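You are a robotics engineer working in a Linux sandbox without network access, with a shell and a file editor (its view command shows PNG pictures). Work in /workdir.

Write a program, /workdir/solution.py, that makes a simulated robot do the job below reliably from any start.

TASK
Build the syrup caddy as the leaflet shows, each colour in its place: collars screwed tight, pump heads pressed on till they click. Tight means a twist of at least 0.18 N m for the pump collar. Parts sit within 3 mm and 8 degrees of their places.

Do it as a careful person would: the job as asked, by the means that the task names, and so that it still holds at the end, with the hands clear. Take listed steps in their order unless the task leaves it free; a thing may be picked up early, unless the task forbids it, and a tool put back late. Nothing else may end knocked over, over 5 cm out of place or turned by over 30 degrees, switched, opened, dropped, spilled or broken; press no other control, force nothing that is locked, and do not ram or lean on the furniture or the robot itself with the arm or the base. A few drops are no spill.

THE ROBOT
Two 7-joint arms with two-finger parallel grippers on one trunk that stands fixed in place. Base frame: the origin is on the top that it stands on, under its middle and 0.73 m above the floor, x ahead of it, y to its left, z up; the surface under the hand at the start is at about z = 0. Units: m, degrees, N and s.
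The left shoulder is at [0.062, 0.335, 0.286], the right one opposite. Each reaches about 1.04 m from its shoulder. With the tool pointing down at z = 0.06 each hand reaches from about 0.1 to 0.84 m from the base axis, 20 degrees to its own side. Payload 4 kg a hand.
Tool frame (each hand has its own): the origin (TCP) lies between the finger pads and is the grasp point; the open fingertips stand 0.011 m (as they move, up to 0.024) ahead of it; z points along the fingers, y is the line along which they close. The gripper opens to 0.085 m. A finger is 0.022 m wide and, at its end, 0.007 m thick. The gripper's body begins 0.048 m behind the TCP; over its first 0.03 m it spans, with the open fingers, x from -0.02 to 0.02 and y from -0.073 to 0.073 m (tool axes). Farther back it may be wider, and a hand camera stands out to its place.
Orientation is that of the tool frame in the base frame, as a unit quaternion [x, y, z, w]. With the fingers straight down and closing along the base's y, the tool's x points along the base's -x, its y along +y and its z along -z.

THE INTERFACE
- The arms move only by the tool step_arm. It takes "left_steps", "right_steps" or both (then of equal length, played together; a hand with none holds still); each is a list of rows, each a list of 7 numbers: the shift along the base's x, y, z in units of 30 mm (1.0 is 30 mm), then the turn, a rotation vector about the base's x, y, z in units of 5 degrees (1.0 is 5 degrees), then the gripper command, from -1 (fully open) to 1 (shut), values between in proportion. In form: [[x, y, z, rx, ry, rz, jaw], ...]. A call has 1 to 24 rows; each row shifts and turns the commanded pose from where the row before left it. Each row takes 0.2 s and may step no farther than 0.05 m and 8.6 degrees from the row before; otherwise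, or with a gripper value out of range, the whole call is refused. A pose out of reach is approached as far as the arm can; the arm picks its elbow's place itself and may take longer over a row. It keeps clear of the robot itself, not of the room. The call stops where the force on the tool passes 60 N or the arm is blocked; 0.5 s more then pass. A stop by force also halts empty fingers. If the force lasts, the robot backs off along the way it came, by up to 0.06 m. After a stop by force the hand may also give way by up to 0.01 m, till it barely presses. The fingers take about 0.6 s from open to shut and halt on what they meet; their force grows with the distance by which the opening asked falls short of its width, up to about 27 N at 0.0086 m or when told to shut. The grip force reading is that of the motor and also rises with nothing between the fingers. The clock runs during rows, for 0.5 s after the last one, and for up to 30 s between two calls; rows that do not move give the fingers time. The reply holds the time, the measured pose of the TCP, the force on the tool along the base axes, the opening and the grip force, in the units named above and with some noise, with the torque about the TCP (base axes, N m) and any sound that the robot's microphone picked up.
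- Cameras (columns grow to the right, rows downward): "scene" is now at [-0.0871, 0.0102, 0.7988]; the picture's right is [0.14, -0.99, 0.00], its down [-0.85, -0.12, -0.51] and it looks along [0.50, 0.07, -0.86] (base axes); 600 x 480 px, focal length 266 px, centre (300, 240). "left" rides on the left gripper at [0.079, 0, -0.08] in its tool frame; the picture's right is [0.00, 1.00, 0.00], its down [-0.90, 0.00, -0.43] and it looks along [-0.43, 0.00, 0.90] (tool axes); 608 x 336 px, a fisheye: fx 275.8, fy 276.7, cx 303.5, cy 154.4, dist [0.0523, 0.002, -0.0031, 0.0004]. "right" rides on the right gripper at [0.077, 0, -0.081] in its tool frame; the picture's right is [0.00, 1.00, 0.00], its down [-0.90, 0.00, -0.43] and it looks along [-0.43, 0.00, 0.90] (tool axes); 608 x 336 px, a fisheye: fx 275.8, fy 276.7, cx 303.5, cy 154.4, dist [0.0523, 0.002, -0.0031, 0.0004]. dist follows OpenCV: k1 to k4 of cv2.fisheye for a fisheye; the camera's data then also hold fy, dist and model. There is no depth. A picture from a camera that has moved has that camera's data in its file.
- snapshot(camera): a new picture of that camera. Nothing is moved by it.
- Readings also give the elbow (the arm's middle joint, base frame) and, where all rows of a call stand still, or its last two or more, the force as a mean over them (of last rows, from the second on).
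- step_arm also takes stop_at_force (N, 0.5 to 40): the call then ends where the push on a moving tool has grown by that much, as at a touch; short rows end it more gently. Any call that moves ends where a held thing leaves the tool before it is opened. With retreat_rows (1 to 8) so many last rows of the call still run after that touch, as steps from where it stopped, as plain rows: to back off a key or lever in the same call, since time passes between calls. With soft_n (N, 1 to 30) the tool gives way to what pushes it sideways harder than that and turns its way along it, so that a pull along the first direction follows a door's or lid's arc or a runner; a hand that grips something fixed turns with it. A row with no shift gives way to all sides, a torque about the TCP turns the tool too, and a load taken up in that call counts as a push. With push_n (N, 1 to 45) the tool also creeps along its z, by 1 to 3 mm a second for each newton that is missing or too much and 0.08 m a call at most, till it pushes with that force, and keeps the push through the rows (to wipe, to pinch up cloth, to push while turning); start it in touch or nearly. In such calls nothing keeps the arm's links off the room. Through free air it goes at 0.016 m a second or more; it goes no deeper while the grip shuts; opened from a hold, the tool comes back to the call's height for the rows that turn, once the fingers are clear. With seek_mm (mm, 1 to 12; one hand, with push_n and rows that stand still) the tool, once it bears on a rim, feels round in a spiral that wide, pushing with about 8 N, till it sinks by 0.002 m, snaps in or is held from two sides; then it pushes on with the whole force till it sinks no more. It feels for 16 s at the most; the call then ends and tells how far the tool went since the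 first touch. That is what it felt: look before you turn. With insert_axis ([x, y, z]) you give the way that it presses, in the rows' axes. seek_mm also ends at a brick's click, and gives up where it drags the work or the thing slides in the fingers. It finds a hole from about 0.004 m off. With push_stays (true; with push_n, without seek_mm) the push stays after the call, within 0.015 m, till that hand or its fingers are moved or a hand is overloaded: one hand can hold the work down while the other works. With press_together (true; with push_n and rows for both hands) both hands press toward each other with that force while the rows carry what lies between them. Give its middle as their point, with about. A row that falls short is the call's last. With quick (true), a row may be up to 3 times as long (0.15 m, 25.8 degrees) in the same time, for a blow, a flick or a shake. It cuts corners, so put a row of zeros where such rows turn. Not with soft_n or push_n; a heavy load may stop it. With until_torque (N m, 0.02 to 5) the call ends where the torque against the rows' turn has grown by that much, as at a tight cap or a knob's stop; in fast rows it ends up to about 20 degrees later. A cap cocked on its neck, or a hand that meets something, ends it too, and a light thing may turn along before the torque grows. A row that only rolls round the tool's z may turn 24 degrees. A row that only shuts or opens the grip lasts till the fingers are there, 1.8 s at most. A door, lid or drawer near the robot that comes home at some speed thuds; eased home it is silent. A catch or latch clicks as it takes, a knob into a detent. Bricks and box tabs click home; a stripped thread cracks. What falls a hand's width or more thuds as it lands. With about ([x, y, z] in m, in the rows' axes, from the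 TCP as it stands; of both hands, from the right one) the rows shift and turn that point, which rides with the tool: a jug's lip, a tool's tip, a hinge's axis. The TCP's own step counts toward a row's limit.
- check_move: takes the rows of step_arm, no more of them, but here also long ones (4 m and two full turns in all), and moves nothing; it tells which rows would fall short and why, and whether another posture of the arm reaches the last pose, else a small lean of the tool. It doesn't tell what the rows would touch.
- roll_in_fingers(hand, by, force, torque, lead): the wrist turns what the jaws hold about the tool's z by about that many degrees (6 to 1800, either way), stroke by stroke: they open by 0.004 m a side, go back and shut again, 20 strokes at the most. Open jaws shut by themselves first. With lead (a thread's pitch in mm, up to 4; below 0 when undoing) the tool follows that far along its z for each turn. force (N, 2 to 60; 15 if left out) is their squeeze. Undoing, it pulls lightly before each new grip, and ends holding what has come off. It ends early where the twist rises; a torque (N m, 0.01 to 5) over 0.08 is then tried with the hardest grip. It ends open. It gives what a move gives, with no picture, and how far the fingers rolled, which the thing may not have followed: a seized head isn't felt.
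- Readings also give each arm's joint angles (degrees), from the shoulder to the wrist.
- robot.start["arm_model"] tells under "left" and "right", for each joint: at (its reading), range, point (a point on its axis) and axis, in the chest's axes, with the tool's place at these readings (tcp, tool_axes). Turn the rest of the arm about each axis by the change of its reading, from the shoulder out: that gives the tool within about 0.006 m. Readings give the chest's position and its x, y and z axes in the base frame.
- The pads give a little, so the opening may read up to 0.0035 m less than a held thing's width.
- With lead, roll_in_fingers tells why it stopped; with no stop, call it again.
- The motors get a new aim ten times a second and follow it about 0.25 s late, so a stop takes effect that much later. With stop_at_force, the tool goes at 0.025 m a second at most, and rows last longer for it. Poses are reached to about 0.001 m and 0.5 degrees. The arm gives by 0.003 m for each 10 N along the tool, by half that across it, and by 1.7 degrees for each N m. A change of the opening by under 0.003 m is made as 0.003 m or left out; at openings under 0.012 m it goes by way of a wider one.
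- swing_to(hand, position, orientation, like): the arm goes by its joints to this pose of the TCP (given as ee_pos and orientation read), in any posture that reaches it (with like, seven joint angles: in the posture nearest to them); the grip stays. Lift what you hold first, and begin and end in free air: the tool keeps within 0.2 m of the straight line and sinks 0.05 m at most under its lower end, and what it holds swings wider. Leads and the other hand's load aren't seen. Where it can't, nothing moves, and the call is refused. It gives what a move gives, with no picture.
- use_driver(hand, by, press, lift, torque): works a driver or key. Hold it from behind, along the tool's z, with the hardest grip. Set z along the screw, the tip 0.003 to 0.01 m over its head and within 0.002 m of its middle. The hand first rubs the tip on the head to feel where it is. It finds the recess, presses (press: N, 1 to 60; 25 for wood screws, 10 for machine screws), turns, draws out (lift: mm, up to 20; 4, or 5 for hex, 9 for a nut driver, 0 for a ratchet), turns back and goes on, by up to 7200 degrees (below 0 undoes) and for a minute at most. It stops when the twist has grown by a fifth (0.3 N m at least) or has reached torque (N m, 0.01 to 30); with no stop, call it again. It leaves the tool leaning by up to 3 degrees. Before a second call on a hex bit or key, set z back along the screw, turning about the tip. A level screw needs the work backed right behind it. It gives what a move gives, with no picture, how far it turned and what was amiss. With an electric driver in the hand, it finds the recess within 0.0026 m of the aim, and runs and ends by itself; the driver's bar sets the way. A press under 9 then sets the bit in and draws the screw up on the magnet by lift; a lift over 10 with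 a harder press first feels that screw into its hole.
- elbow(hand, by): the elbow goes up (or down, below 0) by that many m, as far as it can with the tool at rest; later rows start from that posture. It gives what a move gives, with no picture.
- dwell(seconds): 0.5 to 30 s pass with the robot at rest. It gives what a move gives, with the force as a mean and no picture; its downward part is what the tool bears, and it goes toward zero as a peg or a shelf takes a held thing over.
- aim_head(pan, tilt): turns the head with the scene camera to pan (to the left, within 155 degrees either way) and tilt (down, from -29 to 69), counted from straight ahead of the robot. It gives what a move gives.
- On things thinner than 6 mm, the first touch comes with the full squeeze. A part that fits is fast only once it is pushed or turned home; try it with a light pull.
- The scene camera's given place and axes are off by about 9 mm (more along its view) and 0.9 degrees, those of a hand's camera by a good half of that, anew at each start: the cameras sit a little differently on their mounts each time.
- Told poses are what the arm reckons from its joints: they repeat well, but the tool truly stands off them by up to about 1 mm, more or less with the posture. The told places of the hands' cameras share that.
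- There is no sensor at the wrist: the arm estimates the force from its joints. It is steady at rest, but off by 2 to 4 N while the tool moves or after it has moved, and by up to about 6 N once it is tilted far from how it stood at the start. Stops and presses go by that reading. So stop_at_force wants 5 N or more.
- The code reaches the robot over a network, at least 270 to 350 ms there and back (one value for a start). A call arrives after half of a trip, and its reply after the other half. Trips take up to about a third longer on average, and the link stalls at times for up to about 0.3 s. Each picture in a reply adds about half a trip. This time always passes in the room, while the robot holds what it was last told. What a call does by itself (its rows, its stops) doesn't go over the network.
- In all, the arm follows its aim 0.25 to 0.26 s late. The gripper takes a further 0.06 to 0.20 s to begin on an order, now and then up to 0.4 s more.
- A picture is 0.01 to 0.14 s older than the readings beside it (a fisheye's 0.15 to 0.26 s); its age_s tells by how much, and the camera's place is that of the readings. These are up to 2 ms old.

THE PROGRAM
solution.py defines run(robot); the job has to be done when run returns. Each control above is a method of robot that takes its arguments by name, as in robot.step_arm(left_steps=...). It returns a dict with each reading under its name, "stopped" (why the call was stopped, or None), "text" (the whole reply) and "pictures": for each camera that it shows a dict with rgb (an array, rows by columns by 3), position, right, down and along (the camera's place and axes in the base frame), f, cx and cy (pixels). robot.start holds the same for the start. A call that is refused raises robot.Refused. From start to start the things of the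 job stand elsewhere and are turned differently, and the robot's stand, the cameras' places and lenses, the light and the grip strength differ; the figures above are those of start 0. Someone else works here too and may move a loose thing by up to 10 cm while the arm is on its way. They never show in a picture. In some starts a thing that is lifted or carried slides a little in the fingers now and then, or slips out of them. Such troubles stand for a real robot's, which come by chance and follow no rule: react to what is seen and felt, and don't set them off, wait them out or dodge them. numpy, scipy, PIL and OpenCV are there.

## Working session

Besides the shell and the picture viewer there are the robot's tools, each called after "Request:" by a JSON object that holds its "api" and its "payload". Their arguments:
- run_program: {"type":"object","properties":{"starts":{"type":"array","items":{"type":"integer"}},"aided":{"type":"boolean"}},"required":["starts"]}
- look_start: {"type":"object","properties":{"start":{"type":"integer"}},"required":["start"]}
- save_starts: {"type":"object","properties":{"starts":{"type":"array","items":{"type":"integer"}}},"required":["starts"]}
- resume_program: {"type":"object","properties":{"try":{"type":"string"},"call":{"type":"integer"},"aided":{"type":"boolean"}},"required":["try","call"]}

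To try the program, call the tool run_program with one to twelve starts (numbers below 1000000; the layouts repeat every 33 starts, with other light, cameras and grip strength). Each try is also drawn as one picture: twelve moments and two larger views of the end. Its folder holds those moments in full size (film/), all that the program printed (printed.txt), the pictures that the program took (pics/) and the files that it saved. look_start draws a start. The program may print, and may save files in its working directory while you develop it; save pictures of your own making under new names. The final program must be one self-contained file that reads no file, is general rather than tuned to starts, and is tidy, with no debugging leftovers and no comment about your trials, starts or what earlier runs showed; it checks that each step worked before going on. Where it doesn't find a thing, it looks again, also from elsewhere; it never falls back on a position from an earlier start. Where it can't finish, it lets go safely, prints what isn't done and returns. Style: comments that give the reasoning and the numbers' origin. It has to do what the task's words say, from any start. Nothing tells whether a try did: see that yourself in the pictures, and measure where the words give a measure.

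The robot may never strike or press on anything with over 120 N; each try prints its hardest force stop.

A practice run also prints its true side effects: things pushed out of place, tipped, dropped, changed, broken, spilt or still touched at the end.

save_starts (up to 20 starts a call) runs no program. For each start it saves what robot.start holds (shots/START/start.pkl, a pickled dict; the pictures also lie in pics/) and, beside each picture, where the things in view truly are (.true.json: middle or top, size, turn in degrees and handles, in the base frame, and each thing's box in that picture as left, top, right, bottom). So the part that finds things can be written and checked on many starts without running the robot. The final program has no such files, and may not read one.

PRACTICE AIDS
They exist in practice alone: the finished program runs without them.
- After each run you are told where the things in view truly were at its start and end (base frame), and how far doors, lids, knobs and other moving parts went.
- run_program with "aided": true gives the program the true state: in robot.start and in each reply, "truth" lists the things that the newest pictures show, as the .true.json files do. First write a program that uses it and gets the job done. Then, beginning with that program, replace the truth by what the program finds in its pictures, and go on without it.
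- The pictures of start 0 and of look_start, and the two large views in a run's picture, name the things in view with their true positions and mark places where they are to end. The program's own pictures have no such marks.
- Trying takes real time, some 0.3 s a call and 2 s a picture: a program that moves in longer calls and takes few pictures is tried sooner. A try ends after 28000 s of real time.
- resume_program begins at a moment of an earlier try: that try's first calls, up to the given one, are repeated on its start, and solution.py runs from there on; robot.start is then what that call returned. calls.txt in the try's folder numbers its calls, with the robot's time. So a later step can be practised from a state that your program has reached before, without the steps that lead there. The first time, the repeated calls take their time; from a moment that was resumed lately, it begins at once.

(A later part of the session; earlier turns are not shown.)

```bash
cd /workdir; ls; wc -l src/*.py; cat dev/mk.sh; cat dev/world.py; ls runs | tail -30
```

```text
dev
pics
runs
shots
solution.py
src
start0
tmp
   133 src/p0_geometry.py
   118 src/p1_things.py
   135 src/p2_view.py
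   216 src/p3_fit.py
   320 src/p4_world.py
   237 src/p5_arm.py
   266 src/p6_plan.py
   600 src/p7_job.py
  2025 total
cd /workdir; cat src/p*.py dev/hooks.py $1 > solution.py; python3 -m py_compile solution.py && rm -rf __pycache__; wc -l solution.py
"""rebuild the world of a run's survey offline"""
from off import *
import contextlib
class _R:
    class Refused(Exception): pass
def job_of(run,learn=True):
    D=load(run); n=int(run.split('start')[1]); r=_R(); r.start=pickle.load(open('/workdir/shots/%d/start.pkl'%(n%33),'rb'))
    j=Job(r); w=j.world; w.views=D['V'][:18]; D['T']={x['name']+str(i):x for i,x in enumerate(ALLT[n%33])} if n%33 in ALLT else None
    if learn:
        f=f'/workdir/tmp/sp_{run}.pkl'
        if os.path.exists(f): sp=pickle.load(open(f,'rb'))
        else:
            sp=[]
            for vs in (w.views[:9],w.views[9:18]):
                keep=vs[0].camera.mount; vs[0].camera.mount=Camera().mount; sp.append(calibrate(vs))
            sp=(np.concatenate(sp),[w.views[0].camera.mount,w.views[9].camera.mount]); pickle.dump(sp,open(f,'wb'))
        w.views[0].camera.mount,w.views[9].camera.mount=sp[1]
        j.survey=lambda arm:arm.name; j.find_missing=lambda:None
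        old=M.calibrate; M.calibrate=lambda name:sp[0] if name=='left' else np.zeros((0,3))
        try: j.learn_room()
        finally: M.calibrate=old
    return j,D
def job_at(run,k,upto=None):
    """the job as it stood at checkpoint k, with the views up to `upto`"""
    D=load(run); n=int(run.split('start')[1]); r=_R(); r.start=pickle.load(open('/workdir/shots/%d/start.pkl'%(n%33),'rb'))
    j=Job(r); c=D['cks'][k]; w=j.world; w.things[:]=[]; parts={}
    for kind,colour,pose,shape,seat,built,fast,sure,since,i in c['things']:
        if shape:
            prisms=[Prism.__new__(Prism) for _ in shape]
            for p,d in zip(prisms,shape): p.__dict__=d
        t=Thing(kind,colour,pose,prisms if shape else None,seat,built,fast,sure,since); w.things.append(t)
        if i>=0: parts[i]=t
        if kind in('caddy','leaflet'): setattr(w,kind,t)
    j.parts=[parts[i] for i in sorted(parts)]; w.walls,w.order,w.floor,w.bumps=c['walls'],c['order'],D['floor'],D['bumps']
    j.arms[0].readings.update(c['readings']); w.views=D['V'][:upto or c['n']]
    return j,D
def part(j,kind,colour=None): return next(p for p in j.parts if p.kind==kind and not p.built and colour in(None,p.colour))
def P(T): return '[%.1f %.1f %.1f|t%.1f y%.1f]'%(*(T[:3,3]*1000),tilt_of(T),yaw_of(T))
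014_start24
014_start30
014_start4
014_start5
014_start6
014_start8
015_start0
015_start30
015_start36
015_start40
015_start42
015_start43
015_start46
015_start47
015_start48
015_start50
015_start51
015_start52
016_start20
016_start21
016_start22
016_start23
016_start25
016_start26
016_start27
016_start28
016_start29
016_start31
016_start32
016_start42
```

```bash
cd /workdir; cat src/p7_job.py
```

```text
# ----------------------------------------------------------------------------------------- the job

# The left hand's survey poses (x, y, z, yaw, pitch); the right hand takes their mirror images. They cover its
# half of the top from several sides, and most of them show the leaflet, whose print the calibration feeds on.
SURVEY = [(0.42, 0.06, 0.24, -10, 22), (0.40, 0.10, 0.27, 0, 0), (0.33, 0.03, 0.23, -15, -12),
          (0.42, 0.29, 0.30, 10, 0), (0.45, 0.00, 0.26, 55, 10), (0.33, 0.22, 0.29, 95, 0),
          (0.36, 0.30, 0.29, 170, 0), (0.30, 0.08, 0.27, -170, 0), (0.42, 0.20, 0.27, -65, 5)]

# How far each kind goes into or over its counterpart (mm), and how far above that it stops for a picture:
# high enough for the camera to see past it.
DEPTH = {'bottle': 32, 'pump': 96, 'collar': 46, 'head': 10, 'plate': 9}
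HOVER = {'bottle': 15, 'pump': 15, 'collar': 35, 'head': 35, 'plate': 20}
# The push that it gets (N), and how far above its place it may stop (mm): its own weight then takes it home.
PUSH = {'bottle': 15, 'pump': 8, 'collar': 8, 'head': 20, 'plate': 8}
SHORT = {'bottle': 15, 'pump': 15, 'collar': 4, 'head': 7, 'plate': 3.5}
UNSEEN = 7 * MM         # a slide along the fingers up to this long looks much like none
THREAD = 9 * MM         # three turns of 3 mm
LOOSE = {'collar': THREAD, 'head': 6 * MM}      # how much higher these sit till they are made fast
TIGHT = 0.28            # N m: the 0.18 that is asked for and a margin for the wrist's estimate

# Slack of a held part along the tool's axes. One picture tells depth and lean poorly, and the grasp tells them well.
AS_GRASPED = (1.5, 1, 0.7, 1, 1.5, 4)
SLID = (3, 0.7, 4, 1.5, 10, 8)      # the pads leave a part free in their own plane,
ROCKED = (3, 1.5, 4, 4, 8, 6)       # and a bottle can also rock on its round shoulder


def nearest_alike(kind, pose, former):
    """Of the poses that the part's symmetry makes alike, the one nearest to a former pose."""
    between = pose[:3, :3].T @ former[:3, :3]
    angle = np.degrees(np.arctan2(between[1, 0] - between[0, 1], between[0, 0] + between[1, 1]))
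    step = 360 / SYMMETRY[kind] if SYMMETRY[kind] < 24 else 0.01
    return pose @ turn('z', step * round(angle / step))


class Job:
    def __init__(self, robot):
        self.world, readings = World(), dict(robot.start)
        self.arms = left, right = [Arm(name, robot, readings, self.world) for name in ('left', 'right')]
        left.other, right.other = right, left
        self.planner = Planner(self.world, self.arms)
        self.parts = []
        # The robot's own fixed parts: the two shoulder columns and the scene camera's pole between them.
        self.world.things += [rod(arm.chain.shoulder * (1, 1, 0), arm.chain.shoulder, 100) for arm in self.arms]
        self.world.things.append(rod(np.zeros(3), np.array([-0.06, 0, 0.9]), 100))

    # ------------------------------------------------------------------------------------ finding

    def survey(self, arm):
        arm.other.rest()
        arm.rise()
        views = []
        for x, y, z, yaw, pitch in SURVEY:
            arm.travel(arm.raised(tool_pose(x, y * arm.side, z, yaw * arm.side, pitch)))
            views.append(self.look(arm))
        return views

    def learn_room(self):
        world = self.world
        world.read_leaflet(np.concatenate([calibrate(self.survey(arm)) for arm in self.arms]))
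        world.map_room()
        world.caddy = Thing('caddy', 'metal')
        self.parts = [Thing(kind, {'pump': 'white', 'collar': 'black'}.get(kind, colour), seat=seat_of(kind, place))
                      for kind in SEATS for place, colour in enumerate(world.order)]
        # The big things come first, so that it is known what they hide.
        for thing in [world.caddy] + sorted(self.parts, key=lambda part: ('bottle', 'pump', 'head', 'plate', 'collar').index(part.kind)):
            thing.sure = self.recognise(thing) > 0.45
            if thing.pose is not None and in_holder(thing, thing.pose):
                world.things.append(Thing(HOLDERS[thing.kind], 'grey', upright(thing.pose)))
        self.find_missing()

    def recognise(self, thing, anyhow=False):
        """Gives the thing the pose that best fits the pictures since it last moved; returns how well it fits."""
        world = self.world
        if thing in world.things:
            world.things.remove(thing)
        views = world.views[thing.since:]
        found = [world.find_caddy(thing, views) if thing is world.caddy else world.find_part(thing, views, anyhow)]
        if thing.pose is not None and thing is not world.caddy:
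            # A part that has slipped may have dropped back into its holder, or into its place.
            feet = world.empty_holders(thing) + [moved(world.caddy.pose @ thing.seat, LOOSE.get(thing.kind, 0.0) * UP)]
            found += [world.fit_standing(thing, foot, views) for foot in feet if norm((foot - thing.pose)[:2, 3]) < 0.06]
            pose, share = world.refit(thing, views)
            found.append((pose, share - 0.18 * (thing.kind == 'pump' and tilt_of(pose) > 45)))
        pose, share = max(found, key=lambda one: one[1])
        if pose is not None:
            self.place(thing, pose)
            world.things.append(thing)
        return share

    def place(self, thing, pose):
        """Notes a new pose. What is built into the caddy goes with it."""
        if thing is self.world.caddy and thing.pose is not None:
            for part in self.parts:
                if part.built:
                    part.pose = pose @ inverse(thing.pose) @ part.pose
        thing.pose = pose

    def lose(self, thing):
        thing.sure, thing.since = False, len(self.world.views)

    def look(self, arm):
        """Takes a picture, and notes loose parts that are no longer where it should show them."""
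        view = arm.look()
        if arm.held is not None:
            view.cover(arm.held)
        for part in self.parts:
            if part.sure and not part.built and part.kind != 'pump' and not self.holder_of(part) and view.number > part.found + 2:
                probes = carry(part.pose, np.concatenate([part.middle + out * (part.corners - part.middle) for out in (0.5, 0.85)]))
                pixels = view.project(probes)
                shown = (view.read(view.clear, pixels) > 0) & ~self.world.screens(part).hide(probes, view.eye)
                if norm(part.centre - view.eye) < 0.35 and shown.mean() > 0.7 and view.read(view.mask(part.colour), pixels[shown]).mean() < 15:
                    part.sure, part.since = False, view.number
        return view

    def holder_of(self, part):
        return next((arm for arm in self.arms if arm.held is part), None)

    def lookers(self, y):
        """The arms to look with, the nearer first. An arm with a load looks itself rather than wait high up."""
        return [arm for arm in self.arms if arm.held is not None] or sorted(self.arms, key=lambda arm: -arm.side * y)

    def look_at(self, spot):
        """Three pictures of a spot from as different sides as can be reached."""
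        world = self.world
        for arm in self.lookers(spot[1]):
            tools = np.array([tool_pose(0, 0, 0, yaw, pitch) for yaw in range(0, 360, 20) for pitch in (-20, 0, 15, 30)])
            # This ray, in the tool's frame, passes well above the fingertips in the picture.
            eye, ray = np.array([0.079, 0, -0.08]), tools[:, :3, :3] @ np.array([-0.25, 0, 0.97])
            tools = moved(tools, spot - 0.22 * ray - carry(tools, eye[None])[:, 0])
            tools = moved(tools, ray * ((arm.raised(tools) - tools)[:, 2, 3] / ray[:, 2])[:, None])
            joints, room = arm.chain.solve(tools)
            balls = np.concatenate([arm.chain.balls(joints)[1], carry_balls(tools, arm.load())], 1)
            obstacles = [thing for thing in world.things if thing is not arm.held] + arm.other.parked
            screens = Screens([thing for thing in world.things if thing.distance(spot) > 0.02])
            eyes = carry(tools, eye[None])[:, 0]
            worth = np.array([-9.0 if screens.hide(spot[None], one)[0] else -2 * norm(one - spot) for one in eyes])
            worth[(room < 5) | (world.clearance(balls, obstacles) < 0.02)] = -9
            if np.sum(worth > -9) < 3:
                continue
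            arm.other.rest()
            arm.rise()
            earlier = [spot - view.eye for view in world.views[-3:] if norm(spot - view.eye) < 0.35] or [-UP]
            for _ in range(3):
                novelty = np.min([angle_between(ray, one) for one in earlier], 0).clip(None, 50) / 40
                best = np.argmax(worth + novelty - 0.1 * np.abs(joints - arm.joints).max(1))
                arm.travel(tools[best])
                self.look(arm)
                earlier.append(ray[best])
                worth[best] = -9
            return

    def find(self, thing):
        """Looks for a thing where it is thought to be, then all over the top, and last wherever it seems to be."""
        share = 0.0
        for count, surveyor in enumerate([None, None, *self.lookers(0 if thing.pose is None else thing.pose[1, 3]), None]):
            if surveyor:
                self.survey(surveyor)
                self.recognise(thing)
            if thing.pose is not None:
                spot = thing.centre * (1, 1, 0) + min(thing.centre[2], 0.04) * UP
                self.look_at(spot)
                share = self.recognise(thing, anyhow=count > 0)
                if share > (0.3 if thing.kind == 'plate' else 0.4) and norm((thing.centre - spot)[:2]) < 0.08:
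                    break
        thing.sure = share > 0.3
        if not thing.sure:
            raise Trouble(f"the {thing} can't be found")
        thing.found = len(self.world.views)

    def find_missing(self):
        for thing in [self.world.caddy] + self.parts:
            if not thing.sure:
                self.find(thing)

    def confirm(self, part, view):
        """Refines a part's pose with a close picture. False if it isn't there."""
        world = self.world
        screens = world.screens(part)
        if in_holder(part, part.pose):
            pose, _ = world.fit_standing(part, upright(part.pose), world.views[part.since:])
            pose, share = fit(part, pose, [view], screens, (3, 3, 0.3, 0.5, 0.5, 4), (5, 3, 2, 2))
        else:
            seen, share = fit(part, part.pose, [view], screens, (5, 5, 1, 3, 3, 10))
            if share < 0.2 or norm(carry(seen, part.middle) - part.centre) > 10 * MM:
                return False
            views = world.views[part.since:]
            pose, _ = max(world.fit_at(part, part.centre, views), world.refit(part, views), key=lambda one: one[1])
            # The other pictures settle how it rests; this one shares the hand's own error and settles where.
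            pose, share = fit(part, pose, [view], screens, (3, 3, 0.3, 0.5, 0.5, 5), (3, 3, 2, 2))
        if share > 0.2:
            part.pose = nearest_alike(part.kind, pose, part.pose)
        return share > 0.2

    def measure_held(self, arm):
        """Takes a picture and finds from it how the part sits in the fingers, where it may have slid or swung."""
        part, view, bare = arm.held, arm.look(), Screens([])
        pose, share = fit(part, part.pose, [view], bare, AS_GRASPED, (8, 5, 3, 2, 2), arm.tool)
        slack = ROCKED if part.kind == 'bottle' else SLID
        other, better = search(part, part.pose, view, bare, slack, arm.tool)
        if better < 0.5 or share < 0.35:
            pads = shift(z=0.01)
            starts = [moved(arm.tool @ pads @ turn('y', swung) @ inverse(pads) @ inverse(arm.grasp), -slid * UP)
                      for slid in (0, 0.007, 0.014, 0.021) for swung in (-30, -16, -8, 0, 8, 16, 30)]
            other, better = max([(other, better)] + [search(part, start, view, bare, slack, arm.tool, 2) for start in starts],
                                key=lambda one: one[1])
        # Even on a part that hasn't moved the free fit gains up to 0.3, by drifting up to 5 mm along the line of sight.
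        distance, angle = apart(nearest_alike(part.kind, other, pose), pose)
        if better > max(share + 0.2, 0.45 if share > 0.15 else 0) and (share < 0.3 or distance > UNSEEN or angle > 9):
            pose, share = other, better
        if part.kind == 'head' and share > 0.3:     # a finger may have pushed the spout aside
            pose, share = fit(part, turned_to_spout(part.placed(pose), [view], bare), [view], bare, (0.3, 0.3, 0.3, 0.3, 0.3, 4), (3, 2), arm.tool)
        if share > 0.15:
            part.pose, arm.grasp = pose, inverse(pose) @ arm.tool
        view.cover(part)
        return view

    def measure_seat(self, part, view):
        """The pose that the part is to take, from a close picture of what it goes into or onto."""
        world, caddy = self.world, self.world.caddy
        screens = world.screens(caddy, part)
        pose, share = fit(caddy, caddy.pose, [view], screens, (3, 3, 0.3, 0.1, 0.1, 1.5), (5, 3, 2, 1.5, 1.5))
        if share > 0.22 and norm((pose - caddy.pose)[:3, 3]) < 6 * MM:
            self.place(caddy, moved(pose, (caddy.pose - pose)[2, 3] * UP))      # it can only slide
        elif view.number > caddy.found + 3:     # if it has only just been found, this picture merely shows too little of it
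            self.lose(caddy)
            raise Trouble("the caddy isn't where it was")
        goal = caddy.pose @ part.seat
        # A bottle has a millimetre of play in its socket, and a pump as much in the neck: follow them upward.
        for kind in {'pump': ['bottle'], 'collar': ['bottle', 'pump'], 'head': ['collar', 'pump']}.get(part.kind, ()):
            below = self.part_at(kind, part)
            shown = Thing('stem', 'white') if kind == 'pump' else below
            start = moved(caddy.pose @ below.seat, (goal - caddy.pose @ part.seat)[:3, 3])
            pose, share = fit(shown, start, [view], world.screens(below, part), (1, 1, 0.3, 0.5, 0.5, 1), (3, 3, 2, 2))
            if share > 0.25:
                goal[:2, 3] = carry(pose, shown.corners[-1, 2] * UP)[:2]
            elif kind == 'bottle' and part.kind == 'pump' and share < 0.2:
                below.built = False
                self.lose(below)
                raise Trouble(f"the {below} isn't in its socket")
        return goal

    def part_at(self, kind, neighbour):
        """The part of that kind that belongs to the same bottle."""
        return next(part for part in self.parts if part.kind == kind and part.seat[0, 3] == neighbour.seat[0, 3])

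    # ----------------------------------------------------------------------------------- handling

    def fly_to(self, arm, tool):
        """Brings the hand to free air above a pose."""
        arm.other.rest()
        if norm((tool - arm.tool)[:2, 3]) > 0.01 or apart(tool, arm.tool)[1] > 10:
            arm.rise()
            arm.travel(arm.raised(tool))

    def come_over(self, arm, tool):
        """Brings the hand down to a pose from above, feeling for anything that isn't expected there."""
< truncated lines 259-305 >
...mm narrower below its shoulder.
            if not -(8 if part.kind == 'bottle' else 4) * MM < arm.opening - grasp.width < 3 * MM:
                raise Trouble(f"the fingers didn't close on the {part} as they should")
        except Trouble:
            arm.grip(grasp.width + GAP)
            arm.go(start, within=10 * MM, step=0.015)
            raise
        # The pads have centred the part; along them it is still where it was seen.
        off = carry(inverse(tool), arm.tool[:3, 3]) * (1, 0, 1)
        arm.held, arm.grasp, arm.width, arm.mishaps, part.sure = part, grasp.pose @ shift(*off), arm.opening, 0, True

    def let_go(self, arm):
        part, arm.held = arm.held, None
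        self.lose(part)
        arm.grip(max(arm.width, 6 * MM) + GAP)
        arm.go(arm.tool @ shift(z=-BACK), within=5 * MM, step=0.015)
        part.sure = True

    def hover(self, arm, pose):
        """Brings the held part to a pose and returns a picture from there. If it has slid, that is put right first."""
        for _ in range(3):
            self.come_over(arm, pose @ arm.grasp)
            view = self.measure_held(arm)
            distance, angle = apart(arm.held.pose, pose)
            if distance < 6 * MM and angle < 6:
                break
        return view

    def lower(self, arm, pose, depth, force):
        """Lowers the held part over the last `depth` to a pose, or till it touches."""
        tool = pose @ arm.grasp
        arm.go(moved(tool, (depth + 6 * MM) * UP), within=MM, step=0.006, stop_at_force=12)
        # A push on a chamfer shifts the part toward the hole, so the next one may get further.
        for _ in range(3):
            before = arm.tool[2, 3]
            stopped = arm.line(moved(tool, -3 * MM * UP), step=0.0025, stop_at_force=force)['stopped']
            if not stopped or before - arm.tool[2, 3] < MM or (arm.tool - tool)[2, 3] < 4 * MM:
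                break

    def insert(self, arm, pose, building):
        """Puts the held part into or onto its counterpart and lets go. After a miss it feels round, then looks again."""
        part = arm.held
        depth, short = DEPTH[part.kind] * MM, SHORT[part.kind] * MM
        rest = THREAD * UP * (part.kind == 'collar')
        for spiral in (4, 6):
            view = self.hover(arm, moved(pose, rest + (depth + HOVER[part.kind] * MM) * UP))
            if building:
                pose = nearest_alike(part.kind, self.measure_seat(part, view), pose)
            aim = moved(pose, rest)
            self.lower(arm, aim, depth, 6 if part.kind == 'head' else PUSH[part.kind])
            felt = False
            if part.kind == 'head' or (part.pose - aim)[2, 3] > short:
                reply = arm.feel_in(PUSH[part.kind], spiral)
                part.fast, felt = 'snap' in str(reply.get('heard')), 'sank' in (reply['stopped'] or '')
            # Where the hand felt it go in, the part may be as much lower as it can slide in the fingers unseen.
            if part.fast or (part.pose - aim)[2, 3] < short + UNSEEN * felt or part.kind == 'head' and self.sticks(arm):
                self.let_go(arm)
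                part.pose = aim
                return
            arm.go(moved(aim @ arm.grasp, (depth + 8 * MM) * UP), within=10 * MM, step=0.006)
        arm.mishaps += 1
        if building:
            self.lose(self.world.caddy)
        raise Trouble(f"the {part} doesn't go in")

    def sticks(self, arm):
        """Whether a head that stopped high is on its stem all the same. If so, the bottle follows a short lift."""
        start, lift = arm.tool, (DEPTH['head'] + 2) * MM * UP
        arm.go(moved(start, lift), within=2 * MM, step=0.003)
        view = arm.look()
        view.cover(arm.held)
        below = [self.part_at(kind, arm.held) for kind in ('bottle', 'collar')]
        screens = self.world.screens(arm.held, self.part_at('pump', arm.held), *below)
        stayed, rose = (sum(fit(part, moved(part.pose, by), [view], screens, (1, 1, 1, 1, 1, 1), (3, 3, 2, 2))[1] for part in below)
                        for by in (0 * lift, lift))
        if rose > stayed:
            arm.line(start, step=0.002, stop_at_force=8)
        return rose > stayed

    def press_head(self, arm, head):
        """Presses a head that sits loose on its stem with the shut fingertips, which can't slide as a grip does."""
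        tools = spins(head.pose, 24) @ tool_pose(0, 0, 0.023 + 0.024)       # the head's height and the fingertips' reach
        tool = tools[self.planner.rate(arm, head, moved(tools, 0.01 * UP), np.zeros(len(tools))).argmin()]
        arm.make_ready(0)
        self.come_over(arm, moved(tool, 0.02 * UP))
        reply = arm.line(moved(tool, -0.014 * UP), step=0.002, stop_at_force=34)
        head.fast = 'snap' in str(reply.get('heard'))
        # The snap may have gone unheard; but a head that bears this push at its place is on.
        head.fast |= bool(reply['stopped']) and (arm.tool - tool)[2, 3] < 2.5 * MM
        arm.go(moved(tool, BACK * UP), within=5 * MM, step=0.015)
        if not head.fast:
            raise Trouble(f"the {head} doesn't snap on")

    def tighten(self, arm, collar):
        """Rolls the collar down its thread till the wrist feels the twist."""
        tools = spins(collar.pose, 24) @ grasps_of('collar')[0].pose
        joints, room = arm.chain.solve(tools)
        tool = tools[np.argmin(np.abs(joints[:, 6]) + 9 * (room < 5))]      # each stroke turns the wrist by 120 degrees
        arm.make_ready(36 * MM + GAP)
        self.come_over(arm, tool @ shift(z=-BACK))
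        view = self.look(arm)
        pose, share = fit(collar, collar.pose, [view], self.world.screens(collar), (2, 2, 1, 1, 1, 1), (5, 3, 2, 2))
        if share < 0.2:
            collar.sure = False
            raise Trouble("the collar isn't on its neck")
        tool[:2, 3] = pose[:2, 3]
        arm.go(tool @ shift(z=-BACK), within=MM)
        arm.go(tool, within=MM, step=0.004, stop_at_force=9)
        rolled = 0.0
        while rolled < 2200 and not collar.fast:
            reply = arm.call('roll_in_fingers', hand=arm.name, by=1200, force=20, torque=TIGHT, lead=3)
            rolled, collar.fast = rolled + max(reply['fingers rolled'], 100), 'torque' in (reply['stopped'] or '')
        self.lose(collar)
        arm.go(arm.tool @ shift(z=-BACK), within=5 * MM, step=0.015)
        if not collar.fast:
            raise Trouble("the collar doesn't get tight")
        collar.pose, collar.sure = self.world.caddy.pose @ collar.seat, True

    def set_down(self, arm, pose):
        part = arm.held
        if in_holder(part, pose):
            self.insert(arm, pose, False)
        else:
            self.hover(arm, moved(pose, 0.03 * UP))
            self.lower(arm, pose, 4 * MM, 6)
            if (part.pose - pose)[2, 3] > 8 * MM:
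                raise Trouble(f'something is in the way of the {part}')
            self.let_go(arm)
            part.pose = pose
        self.look(arm)

    def get_rid(self, arm):
        """Frees the hand: on a stage if that can be done, else by laying the part down however it is held."""
        part = arm.held
        try:
            arm.rise()
            self.measure_held(arm)
            self.set_down(arm, self.planner.to_go_on(arm, afresh=True)[1])
        except Trouble:
            if arm.held is not None:
                tool = self.planner.to_be_rid(arm)
                self.come_over(arm, moved(tool, 0.04 * UP))
                arm.line(moved(tool, -0.01 * UP), step=0.0025, stop_at_force=7)
                self.let_go(arm)
                part.sure = False

    def hand_over(self, giver, grasp):
        part, taker = giver.held, giver.other
        pose = self.planner.meeting(giver, grasp)
        taker.rest()
        giver.rise()
        giver.travel(pose @ giver.grasp)
        self.measure_held(giver)
        tool = part.pose @ grasp.pose
        taker.make_ready(grasp.width + GAP)
        taker.travel(tool @ shift(z=-1.5 * BACK))
        self.take(taker, part, grasp, tool)
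        self.let_go(giver)
        giver.go(giver.tool @ shift(z=-0.5 * BACK), within=10 * MM)
        giver.rest()
        self.measure_held(taker)

    def is_at_place(self, part, high=0.0):
        """Whether the part is in or on its counterpart, or up to `high` above that.

        There it is held to a millimetre or so; the 5 mm and 10 degrees only allow for the pictures' error.
        """
        goal = self.world.caddy.pose @ part.seat
        goal = moved(goal, np.clip((part.pose - goal)[2, 3], 0, high) * UP)
        distance, angle = apart(nearest_alike('collar' if part.kind == 'head' else part.kind, part.pose, goal), goal)
        return distance < 5 * MM and angle < 10 and not self.holder_of(part)

    def bring(self, part):
        """Takes the part and gets it to its place, if need be by way of a stage or of the other hand."""
        for _ in range(5):
            arm = self.holder_of(part) or self.pick(part)
            self.find_missing()
            way, target = self.planner.to_go_on(arm)
            if way == 'build':
                self.insert(arm, target, True)
                return arm
            (self.hand_over if way == 'pass' else self.set_down)(arm, target)
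        raise Trouble(f"the {part} doesn't get to its place")

    def check(self, part, view):
        """Measures a part that has been let go at its place."""
        before = self.world.caddy.pose
        self.measure_seat(part, view)
        if not part.built:      # it may have dragged the caddy along
            part.pose = self.world.caddy.pose @ inverse(before) @ part.pose
        if part.kind == 'head':
            part.pose = turned_to_spout(part, self.world.views[part.since:], self.world.screens(part))
        shown = Thing('pump', 'white', shape=part.shape[3:]) if part.kind == 'pump' else part
        pose, share = fit(shown, part.pose, [view], self.world.screens(part), (2, 2, 1, 2, 2, 6), (5, 3, 2, 2))
        if share > 0.2:
            part.pose = pose
        if share < 0.2 or not self.is_at_place(part, 0.0 if part.fast else LOOSE.get(part.kind, 0.0)):
            part.sure = False
            raise Trouble(f"the {part} doesn't seem to sit right")

    def aim_spout(self, arm, head):
        """Turns a head on its stem till the spout points over the slot."""
        goal = self.world.caddy.pose @ head.seat
        goal[:3, 3] = head.pose[:3, 3]
        grasps = [grasp for grasp in grasps_of('head') if grasp.style[:2] == (0, 0)]
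        costs = sum(self.planner.rate(arm, head, pose @ np.array([grasp.pose for grasp in grasps]), np.full(len(grasps), 28 * MM))
                    for pose in (head.pose, goal))
        grasp = grasps[np.argmin(costs + [grasp.cost for grasp in grasps])]
        arm.make_ready(grasp.width + GAP)
        self.come_over(arm, head.pose @ grasp.pose @ shift(z=-BACK))
        self.take(arm, head, grasp, head.pose @ grasp.pose)
        try:
            arm.go(goal @ grasp.pose)
        finally:
            self.let_go(arm)

    def build_in(self, part):
        """Goes on from wherever the part is now."""
        self.find_missing()
        arm = self.lookers(self.world.caddy.pose[1, 3])[0]
        if not self.is_at_place(part, LOOSE.get(part.kind, 0.0)):
            arm = self.bring(part)
            self.check(part, self.look(arm))
        part.fast &= self.is_at_place(part)
        if part.kind in LOOSE and not part.fast:
            (self.tighten if part.kind == 'collar' else self.press_head)(arm, part)
            self.check(part, self.look(arm))
        if part.kind == 'head' and apart(part.pose, self.world.caddy.pose @ part.seat)[1] > 5:
            self.aim_spout(arm, part)
            self.check(part, self.look(arm))
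            return
        part.built = True

    def review(self):
        """Looks at the finished caddy from three sides; a part that doesn't show at its place counts as not built."""
        world, first = self.world, len(self.world.views)
        self.look_at(world.caddy.pose[:3, 3] + 0.07 * UP)
        views = world.views[first:]
        for part in self.parts if views else ():
            if part.kind != 'pump':     # little shows of a pump, but its head sits on it
                share = max(fit(part, part.pose, [view], world.screens(part), (3, 3, 1, 1, 1, 3), (5, 3, 2, 2))[1] for view in views)
                if share < 0.15:
                    part.built, part.sure, part.since = False, False, first
                elif part.kind == 'head':
                    part.pose = turned_to_spout(part, views, world.screens(part))
                    part.built = apart(part.pose, world.caddy.pose @ part.seat)[1] < 7

    def build(self):
        """The leaflet's steps in their order. Within a step the order is free, so a part that is hemmed in can wait."""
        self.learn_room()
        # The middle comes last: while its slot is empty, a plate can pass through it from one arm to the other.
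        queue = [self.parts[first + place] for first in range(0, len(self.parts), 3) for place in (2, 0, 1)]
        tries, reviewed = dict.fromkeys(queue, 0), False
        while not (reviewed and all(part.built for part in queue)):
            waiting = [part for part in queue if not part.built]
            part = waiting[0] if waiting else None
            if part is not None:
                tries[part] += 1
            try:
                for arm in self.arms:
                    if arm.held is not None and (arm.held is not part or arm.mishaps > 1):
                        self.get_rid(arm)
                if part is None:
                    reviewed = True
                    self.review()
                else:
                    self.build_in(part)
            except Trouble as trouble:
                print(f'Trying again: {trouble}.')
                for arm in self.arms:
                    arm.mishaps += 1
                if isinstance(trouble, NoWay) and part is not None and not self.holder_of(part):
                    queue.sort(key=lambda other: (list(SEATS).index(other.kind), other is part))
                    part.sure, self.planner.bold = False, tries[part] > 1
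            if part is not None and not part.built and tries[part] > 9:
                raise Trouble(f"the {part} couldn't be built in")
            self.planner.bold &= part is not None and not part.built

    def clear_hands(self):
        for arm in sorted(self.arms, key=lambda arm: arm.held is None):
            try:
                if arm.held is not None:
                    self.get_rid(arm)
                arm.rest()
            except Trouble as trouble:
                print(f'While clearing the hands: {trouble}.')


def run(robot):
    job = Job(robot)
    try:
        job.build()
        print('The caddy is built.')
    except Trouble as trouble:
        print(f'Stopped: {trouble}. Not done:', ', '.join(str(part) for part in job.parts if not part.built) or 'anything')
    job.clear_hands()
```

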